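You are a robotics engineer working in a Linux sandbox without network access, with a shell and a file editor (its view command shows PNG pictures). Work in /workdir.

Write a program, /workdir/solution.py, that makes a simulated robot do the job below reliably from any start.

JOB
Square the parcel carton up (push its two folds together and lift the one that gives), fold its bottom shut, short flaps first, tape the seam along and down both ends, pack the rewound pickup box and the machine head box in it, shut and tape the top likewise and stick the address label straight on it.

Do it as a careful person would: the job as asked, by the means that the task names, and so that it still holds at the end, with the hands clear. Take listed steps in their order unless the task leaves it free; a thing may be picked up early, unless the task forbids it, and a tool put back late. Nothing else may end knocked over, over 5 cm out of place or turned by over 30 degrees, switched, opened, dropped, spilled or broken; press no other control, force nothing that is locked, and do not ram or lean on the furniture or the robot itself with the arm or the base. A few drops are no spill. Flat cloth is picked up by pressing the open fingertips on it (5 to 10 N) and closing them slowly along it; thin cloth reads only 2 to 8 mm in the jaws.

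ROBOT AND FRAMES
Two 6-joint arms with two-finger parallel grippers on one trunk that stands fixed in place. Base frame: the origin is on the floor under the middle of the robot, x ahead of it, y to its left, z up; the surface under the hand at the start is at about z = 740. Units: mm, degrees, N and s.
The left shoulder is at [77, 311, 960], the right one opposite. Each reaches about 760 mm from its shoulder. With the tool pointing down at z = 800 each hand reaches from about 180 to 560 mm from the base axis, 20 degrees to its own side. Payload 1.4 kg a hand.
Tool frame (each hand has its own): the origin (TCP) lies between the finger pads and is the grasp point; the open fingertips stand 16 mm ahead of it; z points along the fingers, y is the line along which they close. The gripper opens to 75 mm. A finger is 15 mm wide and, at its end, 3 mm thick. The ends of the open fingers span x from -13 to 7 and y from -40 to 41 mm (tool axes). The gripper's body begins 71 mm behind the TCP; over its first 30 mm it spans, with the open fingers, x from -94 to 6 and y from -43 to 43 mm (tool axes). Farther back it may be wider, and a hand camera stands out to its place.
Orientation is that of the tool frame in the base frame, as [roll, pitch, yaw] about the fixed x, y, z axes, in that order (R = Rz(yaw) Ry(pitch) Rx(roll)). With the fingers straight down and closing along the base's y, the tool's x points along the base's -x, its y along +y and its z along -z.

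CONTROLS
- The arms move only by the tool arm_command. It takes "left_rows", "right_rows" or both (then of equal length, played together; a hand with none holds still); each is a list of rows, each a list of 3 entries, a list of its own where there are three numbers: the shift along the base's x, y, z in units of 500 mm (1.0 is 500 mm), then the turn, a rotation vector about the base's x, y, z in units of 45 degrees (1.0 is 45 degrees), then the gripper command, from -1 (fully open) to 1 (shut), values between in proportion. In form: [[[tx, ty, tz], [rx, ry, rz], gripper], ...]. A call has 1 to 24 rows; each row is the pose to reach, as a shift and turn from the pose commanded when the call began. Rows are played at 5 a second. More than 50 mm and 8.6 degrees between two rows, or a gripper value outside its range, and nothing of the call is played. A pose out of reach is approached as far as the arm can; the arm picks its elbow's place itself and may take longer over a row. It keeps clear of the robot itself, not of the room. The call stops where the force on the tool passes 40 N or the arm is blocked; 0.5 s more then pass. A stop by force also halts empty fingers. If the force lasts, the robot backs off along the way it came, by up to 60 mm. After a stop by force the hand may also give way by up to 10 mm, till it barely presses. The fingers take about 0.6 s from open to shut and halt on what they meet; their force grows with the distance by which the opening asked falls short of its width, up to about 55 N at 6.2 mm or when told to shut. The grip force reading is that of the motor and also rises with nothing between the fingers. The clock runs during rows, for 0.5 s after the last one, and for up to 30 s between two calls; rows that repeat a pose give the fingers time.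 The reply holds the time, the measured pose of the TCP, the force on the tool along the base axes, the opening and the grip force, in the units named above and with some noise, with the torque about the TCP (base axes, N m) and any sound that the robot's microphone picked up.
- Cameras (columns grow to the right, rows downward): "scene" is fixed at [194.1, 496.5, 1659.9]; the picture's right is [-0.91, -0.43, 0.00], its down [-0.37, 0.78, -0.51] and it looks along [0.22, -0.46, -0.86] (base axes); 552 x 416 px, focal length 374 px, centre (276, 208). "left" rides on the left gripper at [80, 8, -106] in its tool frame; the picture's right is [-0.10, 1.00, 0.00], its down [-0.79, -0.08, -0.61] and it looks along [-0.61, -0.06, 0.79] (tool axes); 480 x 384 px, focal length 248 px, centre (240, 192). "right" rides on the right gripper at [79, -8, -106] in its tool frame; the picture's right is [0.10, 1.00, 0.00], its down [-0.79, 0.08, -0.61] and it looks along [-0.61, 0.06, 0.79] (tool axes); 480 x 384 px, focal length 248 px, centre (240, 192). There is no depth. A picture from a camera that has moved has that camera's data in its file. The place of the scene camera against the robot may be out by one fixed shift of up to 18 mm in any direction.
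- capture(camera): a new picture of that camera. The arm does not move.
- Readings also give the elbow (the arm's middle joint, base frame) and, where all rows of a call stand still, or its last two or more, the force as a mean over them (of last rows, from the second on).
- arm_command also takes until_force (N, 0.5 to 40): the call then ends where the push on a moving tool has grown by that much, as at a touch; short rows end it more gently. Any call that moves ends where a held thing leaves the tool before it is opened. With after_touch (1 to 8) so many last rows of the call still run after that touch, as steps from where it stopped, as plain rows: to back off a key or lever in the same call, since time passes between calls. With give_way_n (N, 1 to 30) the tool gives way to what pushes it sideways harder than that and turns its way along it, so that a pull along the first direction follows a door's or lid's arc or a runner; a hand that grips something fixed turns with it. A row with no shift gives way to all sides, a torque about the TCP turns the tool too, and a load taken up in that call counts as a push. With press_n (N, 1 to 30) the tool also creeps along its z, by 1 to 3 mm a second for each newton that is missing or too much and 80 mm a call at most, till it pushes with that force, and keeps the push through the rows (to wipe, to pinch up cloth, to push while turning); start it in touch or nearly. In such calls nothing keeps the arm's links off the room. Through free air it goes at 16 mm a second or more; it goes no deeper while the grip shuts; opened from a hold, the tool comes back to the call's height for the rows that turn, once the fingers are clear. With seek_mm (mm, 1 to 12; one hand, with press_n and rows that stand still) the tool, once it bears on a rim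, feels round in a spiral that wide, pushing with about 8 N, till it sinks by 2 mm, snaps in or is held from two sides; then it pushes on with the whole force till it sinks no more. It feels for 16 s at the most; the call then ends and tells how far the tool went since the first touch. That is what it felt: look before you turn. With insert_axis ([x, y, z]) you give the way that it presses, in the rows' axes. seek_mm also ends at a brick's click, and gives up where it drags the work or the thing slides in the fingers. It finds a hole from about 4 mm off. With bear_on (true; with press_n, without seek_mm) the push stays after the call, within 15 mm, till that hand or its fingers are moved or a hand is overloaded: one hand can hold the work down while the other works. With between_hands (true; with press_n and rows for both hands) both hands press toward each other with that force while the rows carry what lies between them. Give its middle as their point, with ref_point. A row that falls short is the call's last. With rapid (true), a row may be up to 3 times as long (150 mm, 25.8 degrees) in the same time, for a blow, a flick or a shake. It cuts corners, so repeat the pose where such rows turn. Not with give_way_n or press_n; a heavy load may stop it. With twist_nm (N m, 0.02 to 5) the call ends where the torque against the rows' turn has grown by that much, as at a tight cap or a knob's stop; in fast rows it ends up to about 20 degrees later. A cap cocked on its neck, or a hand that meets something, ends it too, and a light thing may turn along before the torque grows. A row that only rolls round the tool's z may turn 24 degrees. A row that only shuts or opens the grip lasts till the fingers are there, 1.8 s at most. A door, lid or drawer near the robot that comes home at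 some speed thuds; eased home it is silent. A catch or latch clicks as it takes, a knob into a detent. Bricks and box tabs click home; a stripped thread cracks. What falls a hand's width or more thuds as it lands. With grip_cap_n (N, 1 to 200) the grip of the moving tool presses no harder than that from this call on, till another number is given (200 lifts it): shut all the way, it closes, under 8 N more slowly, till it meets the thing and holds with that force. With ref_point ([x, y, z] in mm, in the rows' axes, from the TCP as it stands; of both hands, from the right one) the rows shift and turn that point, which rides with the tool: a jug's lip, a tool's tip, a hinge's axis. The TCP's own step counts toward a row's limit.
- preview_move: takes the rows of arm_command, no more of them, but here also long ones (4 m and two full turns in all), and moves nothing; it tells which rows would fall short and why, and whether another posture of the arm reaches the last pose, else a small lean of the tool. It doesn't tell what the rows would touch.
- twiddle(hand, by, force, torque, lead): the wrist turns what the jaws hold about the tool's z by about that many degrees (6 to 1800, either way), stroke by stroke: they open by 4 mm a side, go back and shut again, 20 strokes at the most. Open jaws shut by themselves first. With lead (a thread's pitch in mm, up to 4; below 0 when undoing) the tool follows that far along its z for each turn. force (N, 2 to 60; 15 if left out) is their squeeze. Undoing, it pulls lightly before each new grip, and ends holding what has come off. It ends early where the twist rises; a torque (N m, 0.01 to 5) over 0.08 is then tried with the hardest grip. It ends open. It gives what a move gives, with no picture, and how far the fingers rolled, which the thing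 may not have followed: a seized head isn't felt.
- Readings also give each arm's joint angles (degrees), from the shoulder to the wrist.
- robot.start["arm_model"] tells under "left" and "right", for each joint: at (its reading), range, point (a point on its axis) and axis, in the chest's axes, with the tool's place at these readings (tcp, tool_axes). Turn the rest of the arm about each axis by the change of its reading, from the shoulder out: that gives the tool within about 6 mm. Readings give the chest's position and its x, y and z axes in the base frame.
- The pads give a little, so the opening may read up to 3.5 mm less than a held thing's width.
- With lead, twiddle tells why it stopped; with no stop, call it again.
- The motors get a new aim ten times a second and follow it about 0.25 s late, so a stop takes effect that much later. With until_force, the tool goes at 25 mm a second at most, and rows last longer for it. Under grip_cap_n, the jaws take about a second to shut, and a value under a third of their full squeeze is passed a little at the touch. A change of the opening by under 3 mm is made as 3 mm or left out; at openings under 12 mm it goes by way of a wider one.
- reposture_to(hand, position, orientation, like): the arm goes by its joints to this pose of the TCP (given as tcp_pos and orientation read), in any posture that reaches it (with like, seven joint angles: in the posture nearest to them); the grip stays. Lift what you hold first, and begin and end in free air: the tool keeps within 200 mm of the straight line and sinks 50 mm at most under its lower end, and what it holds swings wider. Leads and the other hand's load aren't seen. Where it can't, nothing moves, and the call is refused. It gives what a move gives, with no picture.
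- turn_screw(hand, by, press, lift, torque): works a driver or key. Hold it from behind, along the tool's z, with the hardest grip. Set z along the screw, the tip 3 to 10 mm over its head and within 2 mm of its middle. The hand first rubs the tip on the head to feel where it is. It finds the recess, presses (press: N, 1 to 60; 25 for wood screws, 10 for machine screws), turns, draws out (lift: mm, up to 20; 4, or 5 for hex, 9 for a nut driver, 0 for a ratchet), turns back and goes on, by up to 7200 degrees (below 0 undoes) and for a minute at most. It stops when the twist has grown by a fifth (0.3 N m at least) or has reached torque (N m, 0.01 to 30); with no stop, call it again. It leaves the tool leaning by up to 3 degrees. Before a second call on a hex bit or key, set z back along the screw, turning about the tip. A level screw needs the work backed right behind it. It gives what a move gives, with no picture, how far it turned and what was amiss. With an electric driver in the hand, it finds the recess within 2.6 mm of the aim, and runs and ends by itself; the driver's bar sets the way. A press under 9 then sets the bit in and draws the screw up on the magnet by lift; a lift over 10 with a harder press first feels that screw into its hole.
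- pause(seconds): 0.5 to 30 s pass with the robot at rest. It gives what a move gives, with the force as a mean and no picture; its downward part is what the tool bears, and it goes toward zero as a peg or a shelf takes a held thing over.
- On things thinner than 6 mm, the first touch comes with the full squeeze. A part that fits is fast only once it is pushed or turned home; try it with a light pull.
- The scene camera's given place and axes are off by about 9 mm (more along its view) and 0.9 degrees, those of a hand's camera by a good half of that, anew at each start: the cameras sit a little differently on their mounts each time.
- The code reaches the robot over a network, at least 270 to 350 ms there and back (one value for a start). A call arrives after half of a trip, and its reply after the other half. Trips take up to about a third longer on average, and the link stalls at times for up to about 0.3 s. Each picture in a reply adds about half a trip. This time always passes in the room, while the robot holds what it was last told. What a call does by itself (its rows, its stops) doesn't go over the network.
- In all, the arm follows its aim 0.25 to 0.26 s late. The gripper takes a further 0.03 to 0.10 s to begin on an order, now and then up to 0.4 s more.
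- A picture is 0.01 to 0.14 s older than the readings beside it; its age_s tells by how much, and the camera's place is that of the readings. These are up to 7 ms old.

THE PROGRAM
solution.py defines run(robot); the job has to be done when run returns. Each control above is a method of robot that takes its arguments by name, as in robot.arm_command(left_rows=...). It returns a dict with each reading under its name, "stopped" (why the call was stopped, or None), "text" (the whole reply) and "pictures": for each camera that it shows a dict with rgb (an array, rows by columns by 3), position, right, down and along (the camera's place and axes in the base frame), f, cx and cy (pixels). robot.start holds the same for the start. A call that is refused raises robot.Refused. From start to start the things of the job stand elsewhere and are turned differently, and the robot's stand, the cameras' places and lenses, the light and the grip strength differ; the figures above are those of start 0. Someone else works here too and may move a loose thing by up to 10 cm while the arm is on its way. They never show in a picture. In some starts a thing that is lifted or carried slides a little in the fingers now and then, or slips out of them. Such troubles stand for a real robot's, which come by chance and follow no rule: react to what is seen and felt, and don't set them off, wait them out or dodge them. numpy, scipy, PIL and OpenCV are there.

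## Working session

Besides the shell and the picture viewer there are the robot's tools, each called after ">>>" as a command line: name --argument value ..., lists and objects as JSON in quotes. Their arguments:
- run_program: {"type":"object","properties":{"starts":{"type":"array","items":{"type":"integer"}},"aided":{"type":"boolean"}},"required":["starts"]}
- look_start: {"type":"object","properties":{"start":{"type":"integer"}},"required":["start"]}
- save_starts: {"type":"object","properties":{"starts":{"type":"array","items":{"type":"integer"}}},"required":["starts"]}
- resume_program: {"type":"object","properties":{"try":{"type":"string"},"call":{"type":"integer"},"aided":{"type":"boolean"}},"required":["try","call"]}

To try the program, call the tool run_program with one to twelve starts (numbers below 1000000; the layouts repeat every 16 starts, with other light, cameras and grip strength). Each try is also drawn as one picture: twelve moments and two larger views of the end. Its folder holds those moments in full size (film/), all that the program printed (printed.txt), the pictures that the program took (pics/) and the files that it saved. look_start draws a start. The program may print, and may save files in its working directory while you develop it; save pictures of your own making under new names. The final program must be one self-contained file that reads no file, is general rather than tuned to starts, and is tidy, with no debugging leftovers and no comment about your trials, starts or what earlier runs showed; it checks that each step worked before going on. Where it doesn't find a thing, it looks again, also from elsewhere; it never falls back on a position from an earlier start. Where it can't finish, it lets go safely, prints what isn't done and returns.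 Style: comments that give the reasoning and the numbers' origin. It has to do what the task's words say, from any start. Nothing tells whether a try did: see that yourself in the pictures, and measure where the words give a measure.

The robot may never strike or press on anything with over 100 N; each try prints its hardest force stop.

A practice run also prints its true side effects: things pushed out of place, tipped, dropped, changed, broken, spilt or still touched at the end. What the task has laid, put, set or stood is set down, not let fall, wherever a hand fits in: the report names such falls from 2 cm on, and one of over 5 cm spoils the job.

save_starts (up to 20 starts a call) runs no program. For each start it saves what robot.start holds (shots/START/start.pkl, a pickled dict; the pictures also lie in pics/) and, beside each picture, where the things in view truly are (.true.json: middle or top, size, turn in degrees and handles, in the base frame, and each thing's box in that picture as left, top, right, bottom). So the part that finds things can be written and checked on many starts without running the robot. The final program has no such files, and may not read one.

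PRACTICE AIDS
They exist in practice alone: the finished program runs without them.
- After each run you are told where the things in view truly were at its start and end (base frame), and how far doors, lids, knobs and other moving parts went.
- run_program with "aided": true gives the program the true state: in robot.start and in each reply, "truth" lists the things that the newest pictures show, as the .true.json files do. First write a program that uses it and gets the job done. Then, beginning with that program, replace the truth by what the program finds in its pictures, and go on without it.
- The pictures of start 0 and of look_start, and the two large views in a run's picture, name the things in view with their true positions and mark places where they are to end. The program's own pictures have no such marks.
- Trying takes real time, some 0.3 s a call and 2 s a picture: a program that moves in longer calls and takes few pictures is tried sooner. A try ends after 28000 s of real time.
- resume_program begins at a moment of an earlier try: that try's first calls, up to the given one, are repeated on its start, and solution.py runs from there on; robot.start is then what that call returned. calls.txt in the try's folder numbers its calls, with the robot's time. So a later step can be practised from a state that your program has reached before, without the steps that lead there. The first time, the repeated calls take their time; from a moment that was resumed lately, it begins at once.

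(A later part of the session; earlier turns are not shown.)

```bash
cd /workdir; cat watch.py
```

```text
from plan import *


# ---------------------------------------------------------------- finding the things

# How a thing is looked for: its model, the turns that are tried, and the height of its plainest outline.
Looks = namedtuple('Looks', 'model turns z')
ON_BOARD, ON_PARCEL = TABLE + 12, TABLE + 2 * ON_BOTTOM
LOOKS = {'carton': Looks(flat_faces, range(-150, -29, 6), TABLE + 7),
         'leaflet': Looks(leaflet_faces, range(-16, 17, 4), TABLE + 130),
         'feeder': Looks(feeder_faces, range(0, 360, 10), TABLE + 87),
         **{name: Looks(functools.partial(lying_box_faces, name, ON_BOARD + size[2]), range(0, 180, 10), ON_BOARD + size[2])
            for name, size in GOODS.items()},
         'board': Looks(board_faces, (), ON_BOARD),
         'gun': Looks(gun_faces, range(0, 360, 10), TABLE + 50),
         'label': Looks(functools.partial(label_faces, ON_PARCEL), range(0, 180, 10), ON_PARCEL)}
AT_START = [name for name in LOOKS if name != 'label']
LOOSE = 40, 40, 15

# Likely sizes of an arm's lasting errors: its six joints, its place, and its camera's shift and turn on the mount.
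BIASES = V(.5, .5, .5, 2.2, 2.2, 2.2, 6, 6, 2, 3, 3, 5, .3, .3, .3)
PLAY = np.diag(V(2, 2, 2, .6, .6, .6) ** 2)  # what those leave unexplained in one picture
SCENE_DOUBT = np.diag(V(10, 10, 10, .6, .6, .6) ** 2)


def sure(found, mm=12, seen=.3):
    return (found.inside > .5 and found.outline > .4 and found.inside + found.outline > 1.15 and found.seen > seen
            and found.error[:2].max() < mm)


def middle_of(name, pose):
    return pose.p - pose.R[:, 0] * 150 * (name == 'gun')


def camera_errors(hand, p, R, camera):
    """How the place and the turn of a hand's camera change with each of the arm's biases."""
    J = jacobian(hand, ik(hand, p, R)[0])
    joints = np.vstack([np.radians(J[:3] * 1000 + np.cross(J[3:].T, camera - p).T), J[3:]])
    return np.c_[joints, np.eye(6, 3), block_diag(R, R)]


def table_edge(views):
    """Where the green begins, going out from the robot."""
    xs, steps = np.arange(120., 500, 2), 0
    for view in views:
        pixels = view.project(np.dstack([*np.meshgrid(xs, np.arange(-600., 300, 8)), np.full((113, len(xs)), TABLE)]))
        green, seen = (view.read(image, pixels) for image in (view.like('table'), view.open))
        steps += ((green[:, 8:] - green[:, :-8]) * seen[:, 8:] * seen[:, :-8]).sum(0)
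    return xs[np.argmax(np.convolve(steps, np.ones(5), 'same'))] + 6


def clutter(views, known, edge, around):
    """Boxes round whatever else lies on the table near a point: what no view shows as green."""
    xs, ys = np.arange(edge + 20, 760, 5), np.arange(around[1] - 420, around[1] + 60, 5)
    points = np.dstack([*np.meshgrid(xs, ys), np.full((len(ys), len(xs)), TABLE + 10)])
    green = other = 0
    for view in views:
        for box in grown(known, 12):
            view.hide(corners_of(box))
        seen, like = (view.read(image, view.project(points)) for image in (view.open, view.like('table')))
        green, other = green + seen * like, other + seen * (1 - like)
    odd = cv2.morphologyEx(np.uint8((other > .5) & (green < .3)), cv2.MORPH_OPEN, np.ones((5, 5)))
    tiles = [points[i:i + 24, j:j + 24][odd[i:i + 24, j:j + 24] > 0] for i in range(0, len(ys), 24) for j in range(0, len(xs), 24)]
    return [Box((tile.min(0) + tile.max(0)) / 2, np.eye(3), np.ptp(tile, axis=0) + (10, 10, 60)) for tile in tiles if len(tile) > 8]


class Watcher(Planner):
    def __init__(self, robot):
        super().__init__(robot)
        self.green, self.fix = {}, None  # each camera's shade of the table; the scene camera's error
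        self.landmarks = {}  # name: faces, of the things that haven't been touched since they were seen
        self.knowledge = {hand: np.diag(BIASES ** -2) for hand in HANDS}  # inverse covariance of the biases
        self.goods, self.carton, self.flaps = {}, None, dict.fromkeys(SIDES, 0)
        self.packed, self.taped, self.label_on, self.lost = [], 0, None, set()

    def view(self, camera, hands=HANDS):
        """A new picture, without what these hands hide."""
        picture = self.call('capture', camera=camera)['pictures'][camera]
        if camera != 'scene':
            A = camera_errors(camera, *self.reading(camera), picture['position'])
            view = View(picture, A @ self.bias[camera], A @ np.linalg.solve(self.knowledge[camera], A.T) + PLAY, self.green.get(camera))
            view.hand, view.errors = camera, A
        elif self.fix is None:
            view = View(picture, np.zeros(6), SCENE_DOUBT)
        else:
            view = View(picture, self.fix, SCENE_DOUBT / 900, self.green[camera])
        self.green[camera] = view.green
        for box in BODY * (camera == 'scene'):
            view.hide(corners_of(box))
        for hand in hands:
            p, R = self.pose(hand)
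            hide_arm(view, hand, p, R, self.opening(hand), hand == camera)
            if self.carries[hand] and hand != camera:
                view.hide(p + self.carries[hand][0] @ R.T, 20)
        return view

    def learn(self, views):
        """The readings are off mostly by a fixed angle in each joint. Every fitted picture of a hand's
        camera tells more about these, as a measurement does in a Kalman filter."""
        for view in views:
            if view.hand and (view.fix - view.usual) @ view.trust @ (view.fix - view.usual) < 40:
                after, A, hand = np.linalg.inv(view.doubt), view.errors, view.hand
                told = after - view.trust
                blur = A.T @ np.linalg.inv(np.eye(6) + told @ PLAY)
                self.knowledge[hand] = self.knowledge[hand] + blur @ told @ A
                surprise = after @ view.fix - view.trust @ view.usual - told @ A @ self.bias[hand]
                self.bias[hand] = self.bias[hand] + np.linalg.solve(self.knowledge[hand], blur @ surprise)

    def glance(self, hand, target, distance=350, bearing=0, dip=80):
        """A picture that looks down by about this dip, with the target over the shut fingers."""
        side = 1 if hand == 'left' else -1
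        place, axes = V(80, 8 * side, -106), frame(V(-.61, -.06 * side, .79), V(-.1 * side, 1, 0)) @ exp(X * 16)
        ahead = azimuth(target - BASE[hand])

        def viewing(az, slope, far, roll):
            along = heading(ahead + az) * cos(slope) - Z * sin(slope)
            R = frame(along, heading(ahead + az - 90)) @ Rz(roll) @ axes.T
            return [Way(target - along * far - R @ place, R, 0)]

        options = grid({bearing, bearing * .75, bearing * .5}, range(80, 29, -10), (distance, distance - 40), range(0, 360, 15))
        option = self.plan(hand, viewing, options, self.room() + self.arm(OTHER[hand]),
                           cost=lambda az, slope, far, roll: abs(az - bearing) / 8 + abs(dip - slope) / 4 + (distance - far) / 20)
        self.go(hand, viewing(*option)[0])
        self.grip(hand, 0)  # the picture is older than the readings, so the arm must have come to rest
        return self.view(hand)

    def scenery(self, name=None):
        """What is known to be in the pictures besides this thing."""
        faces = [face for other, faces in self.landmarks.items() if other != name for face in faces]
        if name == 'carton' and self.packed and self.taped < 2:
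            faces += prism(Pose(self.carton.at(0, 0, -HALF[2]), self.carton.R), oblong(-80, 80, -62, 62), 0, 44, '', 'goods')
        if name == 'label' or name in self.goods and self.in_carton(self.goods[name].p):
            faces += carton_faces(self.carton, self.flaps.values())
        return faces

    def in_carton(self, point):
        return bool(self.carton) and (abs((point - self.carton.c) @ self.carton.R)[:2] < HALF[:2]).all()

    def resting(self, name, x, y):
        """The height of a box's top at this place: on the board, in the carton or on the table."""
        point = V(x, y, TABLE + 6)
        on_board = box_distance(point, self.things['board'][0]) < 0
        return (ON_BOARD if on_board else TABLE + 2 * CARD * self.in_carton(point)) + GOODS[name][2]

    def survey(self):
        """Finds the things in the scene camera's picture, and then from close by. The hands' cameras
        are where they are read to within 5 mm, so all pictures together also set the scene camera right."""
        for hand in HANDS:
            self.park(hand, *[V(x, y, TABLE + 20) for x in (300, 450, 600) for y in range(-550, 400, 100)])
        views, places = [self.view('scene')], {}
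        self.search(views, places)
        wanted = [('left', 'carton'), ('left', 'feeder'), ('right', 'carton'), ('right', 'gun')]
        for turn in range(11):
            missing = [('right' if name in ('carton', 'gun', 'leaflet') else 'left', name) for name in AT_START if name not in places]
            if turn >= len(wanted) and not missing:
                break
            hand, name = wanted[turn] if turn < len(wanted) else missing[turn % len(missing)]
            target = self.expected(name, places)[0]
            if name == 'feeder':
                target = np.mean([self.expected(other, places)[0] for other in ('feeder', 'feeder', *GOODS)], 0)
            self.make_room(hand, target)
            views.append(self.glance(hand, target + Z * 20, 380, (0, 35, -35)[turn // 4 % 3]))
            self.search(views, places)
        else:
            raise Trouble('not found: ' + ', '.join(name for _, name in missing))
        self.fix = views[0].fix
        self.learn(views)
        known = [box for name, boxes in self.things.items() for box in boxes]
        self.things['clutter'] = clutter(views, known, self.edge, self.gun.p)
        del self.landmarks['carton']

    def make_room(self, hand, point):
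        """Parks the other hand if it is near."""
        if np.linalg.norm((self.want[OTHER[hand]].p - point)[:2]) < 380:
            self.park(OTHER[hand], point)

    def expected(self, name, places):
        """Where a thing is or is likely to be, and how far from there to look. The carton lies
        before the robot with the leaflet behind it, the gun to its right and the board to its left."""
        if name in places:
            return middle_of(name, placed(*places[name][:2], TABLE, places[name][2])), 40
        if name == 'carton' or 'carton' not in places:
            return V(470, -150, TABLE), 330
        flat = V(*places['carton'][:2], TABLE)
        if name in ('leaflet', 'gun'):
            return flat + (X * 270 if name == 'leaflet' else -Y * 310), 300
        if name == 'feeder' or 'feeder' not in places:
            return flat + V(40, 400, 0), 300
        return V(*places['feeder'][:2], TABLE) - heading(places['feeder'][2]) * (67 if name == 'board' else 150), 120

    def search(self, views, places):
        """Looks in the newest view for what is still missing, and fits everything to all views."""
        view = views[-1]
        if len(views) > 1 and places:
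            view.align(self.scenery())
            fit([view], lambda _: [], [0], [1], scenery=self.scenery())
        for name in AT_START:
            model, turns, z = LOOKS[name]
            if name == 'board':
                if name not in places and 'feeder' in places:
                    places[name] = V(*self.expected(name, places)[0][:2], places['feeder'][2])
            elif name not in places or name in (*GOODS, 'gun'):
                middle, reach = self.expected(name, {other: place for other, place in places.items() if other != name})
                found = seek([view], model, grid(turns), z, middle, reach, LOOSE, self.scenery(name))
                self.sighted(name, found)
                if sure(found, 20):
                    places[name], self.landmarks[name] = found.values, model(*found.values)
                    view.correct(found.views[0].fix)
        if not places:
            return

        def everything(edge, *values):
            return table_faces(edge) + [face for k, name in enumerate(places) for face in LOOKS[name].model(*values[3 * k:3 * k + 3])]

        start = [table_edge(views), *np.concatenate(list(places.values()))]
        self.edge, *values = fit(views, everything, start, [40, *LOOSE * len(places)], reaches=(6, 4, 3, 2, 2), trust=2).values
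        self.landmarks['table'] = table_faces(self.edge)
        for name, place in zip(places, np.reshape(values, (-1, 3))):
            places[name] = place
            self.put(name, *place)

    def sighted(self, name, found):
        pass

    def put(self, name, x, y, yaw):
        """Takes note of where a thing has been seen."""
        model, _, top = LOOKS[name]
        if name in GOODS:
            top = top if self.fix is None else self.resting(name, x, y)
            model, self.goods[name] = functools.partial(lying_box_faces, name, top), placed(x, y, top, yaw)
            self.things[name] = [box_of(name, self.goods[name])]
        elif name == 'carton':
            self.lay_flat(x, y, yaw, 2)
        elif name == 'gun':
            self.gun = placed(x, y, TABLE + 29, yaw)
            self.things[name] = gun_boxes(self.gun)
        elif name == 'feeder':
            self.label = placed(x, y, top, yaw)
            self.things[name] = [Box(self.label.p + self.label.R @ V(26, 0, -38), self.label.R, (118, 120, 75))]
        elif name == 'label':
            self.label_on = placed(x, y, top, yaw)
        elif name == 'board':
            self.things[name] = [Box(V(x, y, TABLE + 6), Rz(yaw), (320, 200, 12))]
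        else:
            self.things[name] = [Box(V(x, y, top), frame(Rz(yaw) @ V(152, 0, 262), heading(yaw - 90)), (422, 40, 305))]
        self.landmarks[name] = model(x, y, yaw)

    def lay_flat(self, x, y, yaw, angle):
        self.flat, self.angle = Pose(V(x, y, TABLE) - heading(yaw) * HALF[1] * cos(angle), Rz(yaw)), angle
        self.carton, self.things['carton'] = None, tube(self.flat, angle)

    # ------------------------------------------------------------ following the things

    def fit_carton(self, views, reach, carton, flaps):
        """Looks for the carton round where it is thought to be. Its values are its place and turn,
        the angle between its walls and those of its flaps."""
        def model(x, y, az, angle, *flaps):
            return carton_faces(posed(carton, x, y, az, angle), flaps)

        (x, y, z), angle, standing = carton.c, np.degrees(np.arccos(carton.skew)), carton.R[2, 2] > .5
        limp, open_ = carton.foot == ON_FLAPS and not standing, standing and min(flaps) < 80
        angles = (angle, 2.2, 25, 45, 65, 87) if limp and reach > 50 else (angle,)
        guesses = grid(azimuth(carton.R[:, 0]) + np.arange(-(reach // 18), reach // 18 + 1) * 6, angles, *zip(flaps))
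        spread, scenery = (*LOOSE, 12 if limp else 3, *[7 if open_ else 1] * 4), self.scenery('carton')
        found = seek(views, model, guesses, z, V(x, y, 0), reach, spread, scenery)
        if not open_ or reach < 50:
            return found

        # A flap may stand far from where it was bent to.
        values = found.values
        for k, side in enumerate(SIDES, 4):
            tried = [values] + [np.where(np.arange(8) == k, angle, values) for angle in range(-72, 93, 4)]
            values = max(tried, key=lambda other: sum(view.evidence(model(*other), side) for view in found.views)
                         - min(abs(other[k] - flaps[k - 4]) / 25, 1))
        return fit(found.views, model, values, spread, None, scenery, (4, 3, 2, 2))

    def postures(self):
        """The carton and its flaps as they should be, and then as they would be if the last step has gone wrong."""
        if self.carton is None:
            middle = self.flat.p + self.flat.R[:, 0] * HALF[1] * cos(self.angle)
            return [(lying(*middle[:2], azimuth(-self.flat.R[:, 0]), self.angle, ON_FLAPS), (0, 0, 0, 0))]
        carton, az = self.carton, azimuth(self.carton.R[:, 0])
        own = carton, [self.flaps[side] for side in SIDES]
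        if self.taped > 1 or self.packed:
            return [own]

        def standing(foot, angle):
            return Carton(V(*carton.c[:2], TABLE + foot), Rz(az), foot, 0.), [angle] * 4

        others = [(lying(*carton.c[:2], az, 90, ON_BOTTOM if self.taped else ON_FLAPS), (0, 0, 0, 0)),
                  standing(ON_FLAPS, 90 * self.taped)] + [standing(ON_BOTTOM, 0)] * self.taped
        return [own] + [other for other in others if other[0].foot != carton.foot or abs(other[0].R[2, 2] - carton.R[2, 2]) > .5]

    def locate(self, name, views, reach, any_posture=False):
        """Looks for a thing round where it is thought to be. Returns the fit, how far off that is,
        and the function that takes it for true."""
        pose = self.whereabouts(name)
        if name == 'carton':
            fits = []
            for carton, flaps in self.postures()[:None if any_posture else 1]:
                if not fits or fits[0][0].outline < .7:
                    fits.append((self.fit_carton(views, reach, carton, flaps), carton))
            found, carton = max(fits, key=lambda pair: merit(pair[0]))
            accept = functools.partial(self.put_carton, carton, *found.values)
        else:
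            def box(x, y, yaw):
                return lying_box_faces(name, self.resting(name, x, y), x, y, yaw)

            model, turns, z = LOOKS[name]._replace(model=box, z=pose.p[2]) if name in GOODS else LOOKS[name]
            turns = azimuth(pose.R[:, 0]) + (V(-8, 0, 8) if reach < 50 else np.arange(-1, 1, 2 / len(turns)) * len(turns) * 5)
            found = seek(views, model, grid(turns), z, pose.p, reach, LOOSE, self.scenery(name))
            accept = functools.partial(self.put, name, *found.values)
        x, y, yaw = found.values[:3]
        shift = middle_of(name, placed(x, y, pose.p[2], yaw)) - middle_of(name, pose)
        self.sighted(name, found)
        return found, np.linalg.norm([*shift[:2], 2 * wrap(yaw - azimuth(pose.R[:, 0]))]), accept

    def put_carton(self, carton, x, y, az, angle, *flaps):
        standing = carton.R[2, 2] > .5
        self.carton, self.flaps = posed(carton, x, y, az, angle), dict(zip(SIDES, np.multiply(flaps, standing)))
        if angle < 77 and carton.foot == ON_FLAPS and not standing:
            self.lay_flat(x, y, az + 180, angle if angle > 15 else 2)

    def look_at(self, name, *hands):
        """Looks at a thing from where the hands are. Returns how far it is from where it was thought to be."""
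        views = [self.view(camera) for camera in ('scene', *hands)]
        sightings = [self.locate(name, views, 30)]
        near, off, _ = sightings[0]
        if near.seen < .15:
            return 0
        if off > 12 or near.outline < .55 or not sure(near, 25, 0):
            sightings.append(self.locate(name, views, 130))
        for found, off, accept in sorted(sightings, key=lambda seen: -merit(seen[0])):
            if sure(found, 25, .15):
                accept()
                self.learn(found.views)
                return off
        if near.inside < .3:
            self.lost.add(name)
            raise Trouble(f'the {name} is not seen')
        return 0

    def confirm(self, name, *hands):
        """Someone may move a thing while the arm is on its way, so it is looked at just before it is touched."""
        if self.look_at(name, *hands) > 25:
            self.allow_for_carton()
            raise Moved(f'the {name} has been moved')

    def whereabouts(self, name):
        if name == 'carton':
            return Pose(*self.postures()[0][0][:2])
        return {'gun': self.gun, 'feeder': self.label, 'label': self.label_on, **self.goods}[name]

    def find(self, name, hands=HANDS, reach=130):
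        """Finds a thing anew with these hands out of the way; where the scene camera won't do, with theirs."""
        middle = middle_of(name, self.whereabouts(name))
        for hand in hands:
            self.park(hand, middle, *[middle + V(x, y, 50) for x in (-90, 90) for y in (-110, 110)])
        views = [self.view('scene')]
        for bearing in 0, 0, 40, -40, None:
            found, _, accept = self.locate(name, views, reach, True)
            if sure(found, 12 if name == 'gun' else 4) and (found.outline > .55 or len(views) > 2):
                accept()
                self.allow_for_carton()
                self.lost.discard(name)
                return self.learn(found.views)
            if bearing is not None:
                hand = sorted(hands, key=lambda hand: np.linalg.norm(middle - BASE[hand]))[(len(views) - 1) % len(hands)]
                if OTHER[hand] in hands:
                    self.make_room(hand, middle)
                views = [*views[:1], *views[1:][-2:], self.glance(hand, middle, 380, bearing)]
        raise Trouble(f'the {name} is not found')

    def allow_for_carton(self):
        if self.carton:
            self.things['carton'] = grown([self.carton.block(CARD if min(self.flaps.values()) > 80 else FLAP)], 5)

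    def strip_contrast(self, hand):
        """How clearly the tape stands out from the card beside it, at the worst of some places along
        this hand's half of the seam and down to 30 mm on its end. Glare pales it, so any change counts."""
        carton, end = self.carton, 1 if hand == 'left' else -1
        target, faces = carton.top(end * 80, 0), carton_faces(self.carton, self.flaps.values())
        view = self.glance(hand, target, 270, wrap(azimuth(-end * carton.R[:, 0]) - azimuth(target - BASE[hand])), 40)
        view.align(faces)
        fit([view], lambda _: faces, [0], [1], reaches=(11, 7, 5, 4, 3, 2, 2))
        stations = [(x, 0) for x in (0, 35, 70, 100)] + [(HALF[0] + 2, z) for z in (-12, -21, -30)]
        middle, beside = (np.median(view.read(view.tones, view.project(np.array(
            [[carton.top(end * x, y, z) for y in ys] for x, z in stations]))), 1) for ys in (range(-8, 9, 2), (-58, -50, -42, 42, 50, 58)))
        self.note('strip', 100 * np.linalg.norm((middle - beside)[:, :2], axis=1), 100 * (middle - beside)[:, 1], 100 * (middle - beside)[:, 2])
        return np.linalg.norm(middle - beside, axis=1).min()

    def grip_on_box(self, hand, name, hold):
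        """Where the hand is on the box that it carries, which may have slid or turned between the pads."""
        def slid(*values):
            return Pose(hold.p + values[:3], exp(values[3:]) @ hold.R)

        def model(*values):
            return box_faces(name, within(Pose(*self.pose(hand)), inverse(slid(*values))), 'paper')

        view, usual = self.view(hand, [hand]), np.zeros(6)
        starts = sorted(grid((-8, 0, 8), (0,), range(-6, 19, 6), (0,), range(-24, 25, 8), (0,)),
                        key=lambda values: -view.judge(model(*values))[3])
        found = max((fit([copy.copy(view)], model, start, (6, 2, 6, 5, 8, 3), usual, reaches=(11, 11, 7, 5, 4, 3, 2, 2))
                     for start in [usual, *starts[:2]]), key=merit)
        self.sighted('hold', found)
        return slid(*found.values) if sure(found, 6) else hold

    def tape_aside(self, gun):
        """How far the tape, which runs from the roll to the roller as a band 50 mm wide, is seen beside
        where it would be on this gun. The left camera is set by the carton, so the result is too."""
        view, faces = self.view('left', ['left']), carton_faces(self.carton, self.flaps.values())
        view.align(faces)
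        found = fit([view], lambda _: faces, [0], [1], reaches=(11, 7, 5, 4, 3, 2, 2))
        x, z = np.meshgrid(np.arange(-110., 0, 3), np.arange(-66., 67), indexing='ij')
        points = gun.p + np.dstack([x, np.interp(x, (-110, -60, 0), (6, 8, -5)), z]) @ gun.R.T
        rows = (points[..., 2] > self.carton.top(0, 0, 6)[2]).all(1)
        profile = view.read(view.like('orange'), view.project(points))[rows].mean(0)
        score = np.convolve(profile, np.repeat((-1, 1, -1), (8, 50, 8)), 'same') / 50
        self.sighted('tape', found._replace(values=V(score.argmax() - 66, score.max() * 100)))
        return gun.R[:, 2] * (score.argmax() - 66) if score.max() > .3 and found.outline > .5 else None
```

```bash
cd /workdir; cat core.py; cat things.py
```

```text
import copy
import functools
import itertools
import re
from collections import Counter, namedtuple

import cv2
import numpy as np
from scipy.linalg import block_diag
from scipy.optimize import least_squares
from scipy.sparse.csgraph import dijkstra
from scipy.spatial.transform import Rotation


# ---------------------------------------------------------------- geometry

def V(*a):
    return np.array(a, float)


X, Y, Z = np.eye(3)
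HANDS = ('left', 'right')
OTHER = {'left': 'right', 'right': 'left'}
TABLE = 740.0


def unit(v):
    return np.asarray(v, float) / np.linalg.norm(v)


def sin(deg):
    return np.sin(np.radians(deg))


def cos(deg):
    return np.cos(np.radians(deg))


def exp(turn):
    """Rotation matrix of a rotation vector in degrees."""
    return cv2.Rodrigues(np.radians(turn))[0]


def log(R):
    return np.degrees(Rotation.from_matrix(R).as_rotvec())


def Rz(deg):
    return exp(Z * deg)


def heading(deg):
    return V(cos(deg), sin(deg), 0)


def azimuth(v):
    return np.degrees(np.arctan2(v[1], v[0]))


def wrap(deg, period=360):
    return (deg + period / 2) % period - period / 2


def cross(a, b):
    return V(a[1] * b[2] - a[2] * b[1], a[2] * b[0] - a[0] * b[2], a[0] * b[1] - a[1] * b[0])


def frame(z, x):
    """Axes with this z, and x as near to the given one as can be."""
    z = unit(z)
    x = unit(x - z * (x @ z))
    return np.array([x, cross(z, x), z]).T


def blend(A, B, t):
    return exp(log(B @ A.T) * t) @ A


DOWN = frame(-Z, -X)


def tool(az, tilt, roll=0):
    """Fingers leaning by tilt from straight down toward az; at roll 0 the camera trails."""
    return Rz(az) @ exp(-Y * tilt) @ DOWN @ Rz(roll)


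Box = namedtuple('Box', 'c R size')


def box_distance(P, box):
    d = np.abs((P - box.c) @ box.R) - np.asarray(box.size) / 2
    return np.linalg.norm(np.maximum(d, 0), axis=-1) + np.minimum(d.max(-1), 0)


# ---------------------------------------------------------------- the arms

# Link lengths and joint ranges as robot.start["arm_model"] gives them.
BASE = {'left': V(60, 300, 960), 'right': V(60, -300, 960)}
UPPER, FORE, WRIST, CRANK = 264.0, 252.2, 74.0, 13.76
HAND = V(44, 0, 166.3)
Q_MIN, Q_MAX = V(-140, -88, 2, -88, -88, -118), V(140, 118, 175, 88, 88, 118)
# Each joint is a spring (N m/rad): torque reading over deflection.
STIFFNESS = V(80, 80, 80, 10, 10, 10)
TIP = V(0, 0, 16)


def ik(hand, p, R):
    """Joint angles, least margin to a limit (degrees) and points along the links; takes stacks."""
    W = p - R @ HAND - BASE[hand]
    a = np.arctan2(W[..., 1], W[..., 0])
    ca, sa = np.cos(a), np.sin(a)

    def in_plane(v):
        return ca * v[..., 0] + sa * v[..., 1], ca * v[..., 1] - sa * v[..., 0], v[..., 2]

    def point(r, z):
        return BASE[hand] + np.stack([(20 + r) * ca, (20 + r) * sa, z], -1)

    zx, zy, zz = in_plane(R[..., 2])
    xx, xy, xz = in_plane(R[..., 0])
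    yaw, pitch = np.arcsin(np.clip(zy, -1, 1)), np.arctan2(-zz, zx)
    cp, sp = np.cos(pitch), np.sin(pitch)
    roll = np.arctan2(np.cos(yaw) * xy - np.sin(yaw) * (xx * cp - xz * sp), -xx * sp - xz * cp)
    r, z = np.hypot(W[..., 0], W[..., 1]) - 20 - WRIST * cp, W[..., 2] + WRIST * sp
    d = np.hypot(r, z)
    bend = np.arccos(np.clip((d * d - UPPER ** 2 - FORE ** 2) / (2 * UPPER * FORE), -1, 1))
    j2 = np.arctan2(r, z) - np.arctan2(FORE * np.sin(bend), UPPER + FORE * np.cos(bend))
    j3 = bend + np.radians(CRANK)
    q = np.degrees(np.stack([a, j2, j3, pitch + np.pi / 2 - j2 - j3, yaw, roll], -1))
    margin = np.minimum(np.minimum(q - Q_MIN, Q_MAX - q).min(-1), (UPPER + FORE - d) / 2)
    elbow, wrist, last = point(UPPER * np.sin(j2), UPPER * np.cos(j2)), point(r, z), W + BASE[hand]
    motor = last + 55 * np.stack([sp * ca, sp * sa, cp], -1)
    links = np.stack([elbow, .67 * elbow + .33 * wrist, .33 * elbow + .67 * wrist, wrist, last, motor], -2)
    return q, margin, links


def fk(hand, q):
    """TCP and axes at these joint angles; takes stacks."""
    a, j2, j3, j4, yaw, roll = np.moveaxis(q, -1, 0)[..., None]
    fore, pitch = j2 + j3 - CRANK, j2 + j3 + j4 - 90
    out, side = cos(a) * X + sin(a) * Y, cos(a) * Y - sin(a) * X
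    ahead, below = cos(pitch) * out - sin(pitch) * Z, -sin(pitch) * out - cos(pitch) * Z
    last = (BASE[hand] + out * (20 + UPPER * sin(j2) + FORE * sin(fore))
            + Z * (UPPER * cos(j2) + FORE * cos(fore)) + WRIST * ahead)
    z, y = cos(yaw) * ahead + sin(yaw) * side, cos(yaw) * side - sin(yaw) * ahead
    x = cos(roll) * below + sin(roll) * y
    R = np.stack([x, np.cross(z, x), z], -1)
    return last + R @ HAND, R


def jacobian(hand, q):
    """Rows: the TCP's shift (m) and turn (rad) for one radian of each joint."""
    p, R = fk(hand, q)
    A, pitch = Rz(q[0]), q[1] + q[2] + q[3] - 90
    shoulder = BASE[hand] + 20 * A[:, 0]
    elbow = shoulder + A @ V(sin(q[1]), 0, cos(q[1])) * UPPER
    last = p - R @ HAND
    wrist = last - A @ V(cos(pitch), 0, -sin(pitch)) * WRIST
    axes = np.array([Z, A[:, 1], A[:, 1], A[:, 1], A @ V(sin(pitch), 0, cos(pitch)), R[:, 2]])
    points = np.array([BASE[hand], shoulder, elbow, wrist, last, last])
    return np.vstack([np.cross(axes, p - points).T / 1000, axes.T])


def wrench(force, arm=0 * Z):
    """Force (N) and torque (N m) about the TCP, for a force that acts arm (mm) away from it."""
    return np.concatenate([force, cross(arm, force) / 1000])


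@functools.lru_cache(None)
def hand_points(hand, opening):
    """Balls (middles in tool axes, radii) that cover the fin-shaped fingers, body and camera."""
    balls = []
    for side in (-1, 1):
        for z, x0, x1, thick in [(15, -7, 6, 3), (0, -17, 7, 4), (-18, -32, 8, 7), (-38, -50, 10, 14),
                                 (-50, -68, 11, 18), (-60, -92, 12, 21), (-70, -92, 12, 21)]:
            for x in np.linspace(x0, x1, 2 + int((x1 - x0) / 30)):
                balls += [(x, side * opening / 2, z, 0), (x, side * (opening / 2 + thick), z, 0)]
    balls += [(x, y, z, 0) for x in (-90, -44, 6) for y in (-43, 0, 43) for z in (-71, -85)]
    balls += [(-44, 0, -105, 30), (-44, 0, -135, 30), (-72, 0, -95, 18), (10, 0, -110, 8),
              (45, 0, -110, 8), (82, 8 if hand == 'left' else -8, -108, 18)]
    balls = np.array(balls, float)
    return balls[:, :3], balls[:, 3]


def arm_balls(hand, p, R, opening):
    """Balls that cover hand and arm at these poses, their radii, and the joint margin."""
    _, margin, links = ik(hand, p, R)
    P, radii = hand_points(hand, opening)
    P = p[..., None, :] + P @ np.swapaxes(R, -1, -2)
    return np.concatenate([P, links], -2), np.r_[radii, 45, 38, 38, 42, 35, 36], margin


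# The robot's own platform and mast, measured in the scene camera's pictures.
BODY = [Box(V(40, 0, 873), np.eye(3), (250, 850, 50)), Box(V(-40, 0, 1300), np.eye(3), (70, 70, 850)),
        *[Box(base - Z * 25, np.eye(3), (130, 130, 110)) for base in BASE.values()]]


def clearance(P, radii, boxes, floor=TABLE):
    """Least distance of each set of balls from the table and the boxes."""
    d = (P[..., 2] - radii).min(-1) - floor
    for box in boxes:
        d = np.minimum(d, (box_distance(P, box) - radii).min(-1))
    return d


def arm_boxes(hand, p, R, opening):
    """The arm as an obstacle for the other one."""
    links = ik(hand, p, R)[2]
    boxes = [Box(p + R @ V(*c), R, size) for c, size in
             [((-5, 0, -4), (26, opening + 12, 40)), ((-21, 0, -34), (62, opening + 28, 22)),
              ((-41, 0, -58), (104, opening + 42, 28)), ((-44, 0, -85), (100, 86, 30)),
              ((-44, 0, -135), (64, 64, 70)), ((50, 0, -108), (100, 44, 36))]]
    for a, b in (BASE[hand], links[0]), (links[0], links[3]), (links[3], links[4]), (links[4], links[5]):
        boxes.append(Box((a + b) / 2, frame(b - a, V(.3, .5, .8)), (76, 76, np.linalg.norm(b - a) + 60)))
    return boxes


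def find_route(hand, start, goal, opening, boxes, held=None):
    """Joint angles along a free way between two postures, or None. A roadmap is searched, and
    only the legs of the shortest way are checked. Near its ends the way may be as tight as they are."""
    def room(q):
        p, R = fk(hand, q)
        P, radii, margin = arm_balls(hand, p, R, opening)
        if held is not None:
            P = np.concatenate([P, p[:, None] + held[0] @ np.swapaxes(R, 1, 2)], 1)
            radii = np.r_[radii, held[1]]
        return np.where(margin > min(3, tightest), clearance(P, radii, boxes), -99), p

    def leg(a, b):
        return a + (b - a) * np.linspace(0, 1, 2 + int(np.abs(b - a) @ lever / 22))[:, None]

    def free(q):
        d, p = room(q)
        near = [e - 2 + .25 * np.linalg.norm(p - at, axis=1) for e, at in zip(ends, places)]
        return d >= np.minimum(wanted, np.minimum(*near))

    lever = V(8, 8, 7, 4, 3, 2)  # about the mm that the hand moves for a degree of each joint
    tightest = min(ik(hand, *fk(hand, q))[1] for q in (start, goal)) - 1
    ends, places = room(np.array([start, goal]))
    random = np.random.default_rng(0)
    for count, wanted in (0, 25), (100, 25), (100, 12), (400, 12), (400, 5):
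        nodes = [start, goal]
        for q in start, goal:
            p, R = fk(hand, q)
            for back, up in itertools.product((0, 40, 90), (0, 40, 90, 160)):
                nodes.append(ik(hand, p - R[:, 2] * back + Z * up, R)[0])
        for share in np.linspace(0, 1, 5 if count else 0):
            q = start + (goal - start) * share
            p, R = fk(hand, q)
            for nearer, up in itertools.product((0, 50, 110, 180), (0, 30, 70, 130, 200)):
                nodes.append(ik(hand, p - heading(q[0]) * nearer + Z * up, R)[0])
        t = random.random((count, 1))
        around = start + (goal - start) * t + random.normal(size=(count, 6)) * V(18, 18, 22, 22, 20, 25)
        nodes = np.vstack([nodes, around + V(0, -12, -5, 0, 0, 0)])
        keep = free(nodes) & (nodes > Q_MIN).all(1) & (nodes < Q_MAX).all(1)
        keep[:2] = True
        nodes = nodes[keep]
        cost = np.linalg.norm((nodes[:, None] - nodes) * lever, axis=2) + 40
        checked = set()
        for _ in range(40 + count // 2):
            length, before = dijkstra(cost, indices=0, return_predecessors=True)
            if not np.isfinite(length[1]):
                break
            route = [1]
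            while route[0]:
                route.insert(0, before[route[0]])
            for i, j in zip(route, route[1:]):
                if (i, j) not in checked and not free(leg(nodes[i], nodes[j])).all():
                    cost[i, j] = cost[j, i] = 0
                    break
                checked.add((i, j))
            else:
                return np.vstack([leg(nodes[i], nodes[j])[1:] for i, j in zip(route, route[1:])])
    return None


# A wanted state of a hand: TCP, axes, opening (mm) and the wrench that it is to exert.
Way = namedtuple('Way', 'p R opening push', defaults=(None,) * 4)
FREE = np.zeros(6)


def fill(last, way):
    """What a way leaves out stays as it was."""
    return Way(*(a if b is None else b for a, b in zip(last, way)))


class Arms:
    """Plays wanted poses on the robot. The joints are springs, so a push or a carried weight
    is made by commanding each joint beyond its wanted angle by torque / stiffness."""

    stretch = .06

    def __init__(self, robot):
        self.robot, self.reply, self.sounds = robot, robot.start, []
        self.load = {h: (0.0, 0 * Z) for h in HANDS}
        self.bias = {h: np.zeros(15) for h in HANDS}  # of the joints (degrees), the arm's place (mm) and its camera's seat
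        self.sent = {h: self.reading(h) for h in HANDS}
        self.want = {h: Way(*self.pose(h), 75, FREE) for h in HANDS}

    def call(self, name, **args):
        reply = getattr(self.robot, name)(**args)
        if 'left_tcp_pos' in reply:
            self.reply = reply
        self.sounds += re.findall(r'\w+', ' '.join(re.findall(r'heard:(.*)', reply['text'])))
        return reply

    def heard(self, sound):
        """How often this sound has come since it was last asked for."""
        count = self.sounds.count(sound)
        self.sounds = [other for other in self.sounds if other != sound]
        return count

    def reading(self, hand):
        R = Rotation.from_euler('xyz', self.reply[hand + '_orientation'], degrees=True).as_matrix()
        return np.array(self.reply[hand + '_tcp_pos'], float), R

    def pose(self, hand):
        p, R = fk(hand, ik(hand, *self.reading(hand))[0] + self.bias[hand][:6])
        return p + self.bias[hand][6:9], R

    def opening(self, hand):
        return self.reply[hand + '_opening']

    def weight(self, hand, R):
        newtons, middle = self.load[hand]
        return wrench(newtons * Z, R @ middle)

    def command(self, hand, way):
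        q = ik(hand, way.p - self.bias[hand][6:9], way.R)[0] - self.bias[hand][:6]
        J = jacobian(hand, q)
        bend = J.T @ (way.push + self.weight(hand, way.R)) / STIFFNESS
        # The robot calls an arm blocked once its command lies some 75 mm from it.
        bend *= self.stretch / max(self.stretch, np.linalg.norm(J[:3] @ bend))
        return fk(hand, np.clip(q + np.degrees(bend), Q_MIN + 1, Q_MAX - 1))

    def line(self, hand, ways, step=35, turn=7, start=None):
        """Rows along straight lines through these ways; what a way leaves out stays as it was."""
        rows, last = [], start or self.want[hand]
        for way in ways:
            way = fill(last, way)
            spin = log(way.R @ last.R.T)
            n = int(np.ceil(max(1, np.linalg.norm(way.p - last.p) / step, np.linalg.norm(spin) / turn,
                                np.linalg.norm(way.push[:3] - last.push[:3]) / 2.5)))
            for t in np.arange(1, n + 1) / n:
                rows.append(Way(last.p + (way.p - last.p) * t, exp(spin * t) @ last.R, way.opening,
                                last.push + (way.push - last.push) * t))
            last = way
        return rows

    def play(self, paths):
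        """Plays rows for one hand or both together; returns why it was stopped, or None."""
        paths = {h: list(itertools.accumulate(rows, fill, initial=self.want[h]))[1:] for h, rows in paths.items()}
        n = max(len(rows) for rows in paths.values())
        steps, last = [], dict(self.sent)
        for i in range(n):
            ways = {h: rows[min(i, len(rows) - 1)] for h, rows in paths.items()}
            poses = {h: self.command(h, way) for h, way in ways.items()}
            parts = int(np.ceil(max(max(1, np.linalg.norm(p - last[h][0]) / 48,
                                        np.linalg.norm(log(R @ last[h][1].T)) / 8.3)
                                    for h, (p, R) in poses.items())))
            for t in np.arange(1, parts + 1) / parts:
                steps.append({h: (last[h][0] + (p - last[h][0]) * t, blend(last[h][1], R, t), ways[h])
                              for h, (p, R) in poses.items()})
            last.update(poses)
        for i in range(0, len(steps), 24):
            chunk = steps[i:i + 24]
            rows = {h + '_rows': self.rows(h, [(*s[h][:2], s[h][2].opening) for s in chunk]) for h in paths}
            try:
                reply = self.call('arm_command', **rows)
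            except self.robot.Refused as refusal:
                reply = {**self.call('pause', seconds=.5), 'stopped': str(refusal)}
            for h in paths:
                self.sent[h], self.want[h] = chunk[-1][h][:2], chunk[-1][h][2]
            if reply['stopped'] or 'as far as the arm can' in reply['text']:
                idle = {h: [self.want[h]] for h in HANDS if h not in paths and self.want[h].push.any()}
                self.recover()
                if idle:
                    self.play(idle)
                return reply['stopped'] or 'out of reach'
        return None

    def rows(self, hand, poses):
        p0, R0 = self.sent[hand]
        return [[((p - p0) / 500).tolist(), (log(R @ R0.T) / 45).tolist(), float(np.clip(1 - opening / 37.5, -1, 1))]
                for p, R, opening in poses]

    def reaches(self, hand, ways, then=()):
        """Asks the robot whether its own guard would let the hand take these ways, and then the other
        hand those. Three rows lead there, and don't count."""
        commands = [self.command(hand, fill(self.want[hand], way)) for way in ways[:12]]
        start, goal = ik(hand, *self.sent[hand])[0], ik(hand, *commands[0])[0]
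        poses = {hand: list(zip(*fk(hand, start + (goal - start) * V(.25, .5, .75)[:, None]))) + commands}
        if then:
            other = OTHER[hand]
            poses[other] = [self.sent[other]] * len(poses[hand]) + [self.command(other, way) for way in then]
            poses[hand] += commands[-1:] * len(then)
        try:
            reply = self.call('preview_move', **{h + '_rows': self.rows(h, [(*c, 0) for c in poses[h]]) for h in poses})
        except self.robot.Refused:
            return True
        return all(int(row) <= 3 for row in re.findall(r"row (\d+): the arm would meet", reply['text']))

    def recover(self):
        """After a stop the commanded poses aren't told, so they are set anew to where the hands are."""
        for h in HANDS:
            p, R = self.sent[h] = self.reading(h)
            self.want[h] = Way(*self.pose(h), self.want[h].opening, FREE)
            try:
                self.call('reposture_to', hand=h, position=self.reply[h + '_tcp_pos'],
                          orientation=self.reply[h + '_orientation'], like=self.reply[h + '_joint angles'])
            except self.robot.Refused:
                # The motors' torque then shows it roughly.
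                q = ik(h, p, R)[0]
                felt = np.r_[self.reply[h + '_contact_force'], self.reply[h + '_torque']]
                self.sent[h] = fk(h, q - np.degrees(jacobian(h, q).T @ felt / STIFFNESS))

    def move(self, hand, *ways, step=35, turn=7):
        return self.play({hand: self.line(hand, ways, step, turn)})

    def move_both(self, left, right, step=35, turn=7):
        return self.play({'left': self.line('left', left, step, turn),
                          'right': self.line('right', right, step, turn)})

    def shift(self, hand, by, step=35):
        return self.move(hand, Way(self.want[hand].p + by), step=step)

    def grip(self, hand, opening):
        return self.play({hand: [Way(opening=opening)] * 3})

    def error(self, hand):
        """How far the hand is from where it is wanted: shift (mm) and turn (degrees)."""
        (p, R), want = self.pose(hand), self.want[hand]
        return p - want.p, log(R @ want.R.T)

    def exerted(self, hand, point=TIP):
        """The force (N) that the hand exerts at this point of the tool, from the springs' deflection."""
        p, R = self.reading(hand)
        q = ik(hand, p, R)[0]
        J = jacobian(hand, q)
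        torque = STIFFNESS * np.radians(ik(hand, *self.sent[hand])[0] - q) - J.T @ self.weight(hand, R)
        A = J.T @ np.array([wrench(e, R @ point) for e in np.eye(3)]).T
        friction = V(.8, .8, .8, .15, .15, .15)
        return np.linalg.lstsq(A / friction[:, None], torque / friction, rcond=None)[0]
from core import *


# ---------------------------------------------------------------- the things

# Carton: half the distances between the walls' middle planes, half the walls' height, a flap.
HALF = V(111.75, 76.75, 50.5)
FLAP, CARD = 76.0, 3.5
SIDES = {'left': X, 'right': -X, 'near': Y, 'far': -Y}
# From the walls' middle down to the table: on the open flaps, and on the shut bottom.
ON_FLAPS, ON_BOTTOM = HALF[2] + FLAP, HALF[2] + CARD


class Carton(namedtuple('Carton', 'c R foot skew')):
    """Middle of the walls and axes: x along the seam to the left, z out of the end being worked on.
    Skew is the sine of the angle by which the walls are out of square."""

    def at(self, x, y, z):
        return self.c + self.R @ V(x + y * self.skew, y, z)

    def top(self, x, y, z=0):
        return self.at(x, y, ON_BOTTOM - 1 + z)

    def flap(self, side, angle):
        """Middle of the hinge and axes: y out of the outer face, z up the flap. 90 degrees is shut."""
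        n = SIDES[side]
        hinge = n * HALF + Z * (HALF[2] - 4 * abs(n[0]))  # the short flaps fold under the long ones
        up, out = Z * cos(angle) - n * sin(angle), n * cos(angle) + Z * sin(angle)
        return self.at(*hinge), self.R @ np.array([cross(out, up), out, up]).T

    def flap_box(self, side, angle):
        hinge, F = self.flap(side, angle)
        return Box(hinge + F[:, 2] * FLAP / 2, F, (144 if SIDES[side][0] else 214, 12, FLAP))

    def walls(self):
        return [Box(self.at(*(n * (HALF + 4) + Z * (HALF[2] - self.foot) / 2)), self.R,
                    V(227, 157, HALF[2] + self.foot) * (1 - abs(n)) + 12 * abs(n)) for n in SIDES.values()]

    def block(self, flaps=FLAP):
        height = self.foot + HALF[2] + flaps
        return Box(self.at(0, 0, height / 2 - self.foot), self.R, (227 + 157 * abs(self.skew), 157, height))

    def pinch(self, side, angle, along, skew, sign, opening=0):
        """A grip on a long flap's faces, 20 mm from its edge."""
        hinge, F = self.flap(side, angle)
        z = self.R[:, 0] * sin(skew) - F[:, 2] * cos(skew)
        return Way(hinge + F[:, 2] * (FLAP - 20) + self.R[:, 0] * along, frame(z, sign * cross(F[:, 1], z)),
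                   opening, FREE)


def tipped(edge, az, tilt, foot, skew):
    """The carton on its way from lying (0) to standing (90), about the edge that it rolls over."""
    R = exp(heading(az) * (tilt - 90)) @ Rz(az)
    return Carton(edge - Carton(0, R, foot, skew).at(0, HALF[1] + CARD / 2, -foot), R, foot, skew)


def tube(flat, angle):
    """What the carton takes up as it lies on its front wall (x to the right), its side walls at this angle."""
    shift, height = 150 * cos(angle), 150 * sin(angle) + 7
    return [Box(flat.p + flat.R @ V(shift / 2, 0, height / 2), flat.R, (227 + abs(shift), 2 * ON_FLAPS, height))]


# The gun's frame lies in its roller: x from the handle to the nose, y toward the roll, z along the axle.
GUN_PARTS = [((-107, 60, 0), (110, 110, 58)), ((-30, 12, 0), (84, 50, 58)), ((-231, 34.5, 0), (128, 22, 32))]
GUN_BALLS = np.array([(-285, 34.5, 0, 20), (-250, 34.5, 0, 20), (-107, 60, 0, 58), (-50, 15, 0, 32), (0, 0, 0, 28)])
GUN_WEIGHT, GUN_MIDDLE, ROLLER = 4.4, V(-115, 50, 0), 11.0
BOX_WEIGHT = 2.0
GOODS = {'rewound pickup box': V(110, 52, 40), 'machine head box': V(125, 50, 35)}
LABEL = V(114, 76, 0)

Pose = namedtuple('Pose', 'p R')


def within(frame_, inner):
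    return Pose(frame_.p + frame_.R @ inner.p, frame_.R @ inner.R)


def inverse(pose):
    return Pose(-pose.p @ pose.R, pose.R.T)


def gun_boxes(gun):
    return [Box(gun.p + gun.R @ V(*c), gun.R, size) for c, size in GUN_PARTS]


def box_of(name, top):
    return Box(top.p - top.R[:, 2] * GOODS[name][2] / 2, top.R, GOODS[name])


def grown(boxes, by):
    return [Box(b.c, b.R, np.add(b.size, 2 * by)) for b in boxes]


def grid(*axes):
    return list(itertools.product(*axes))
```

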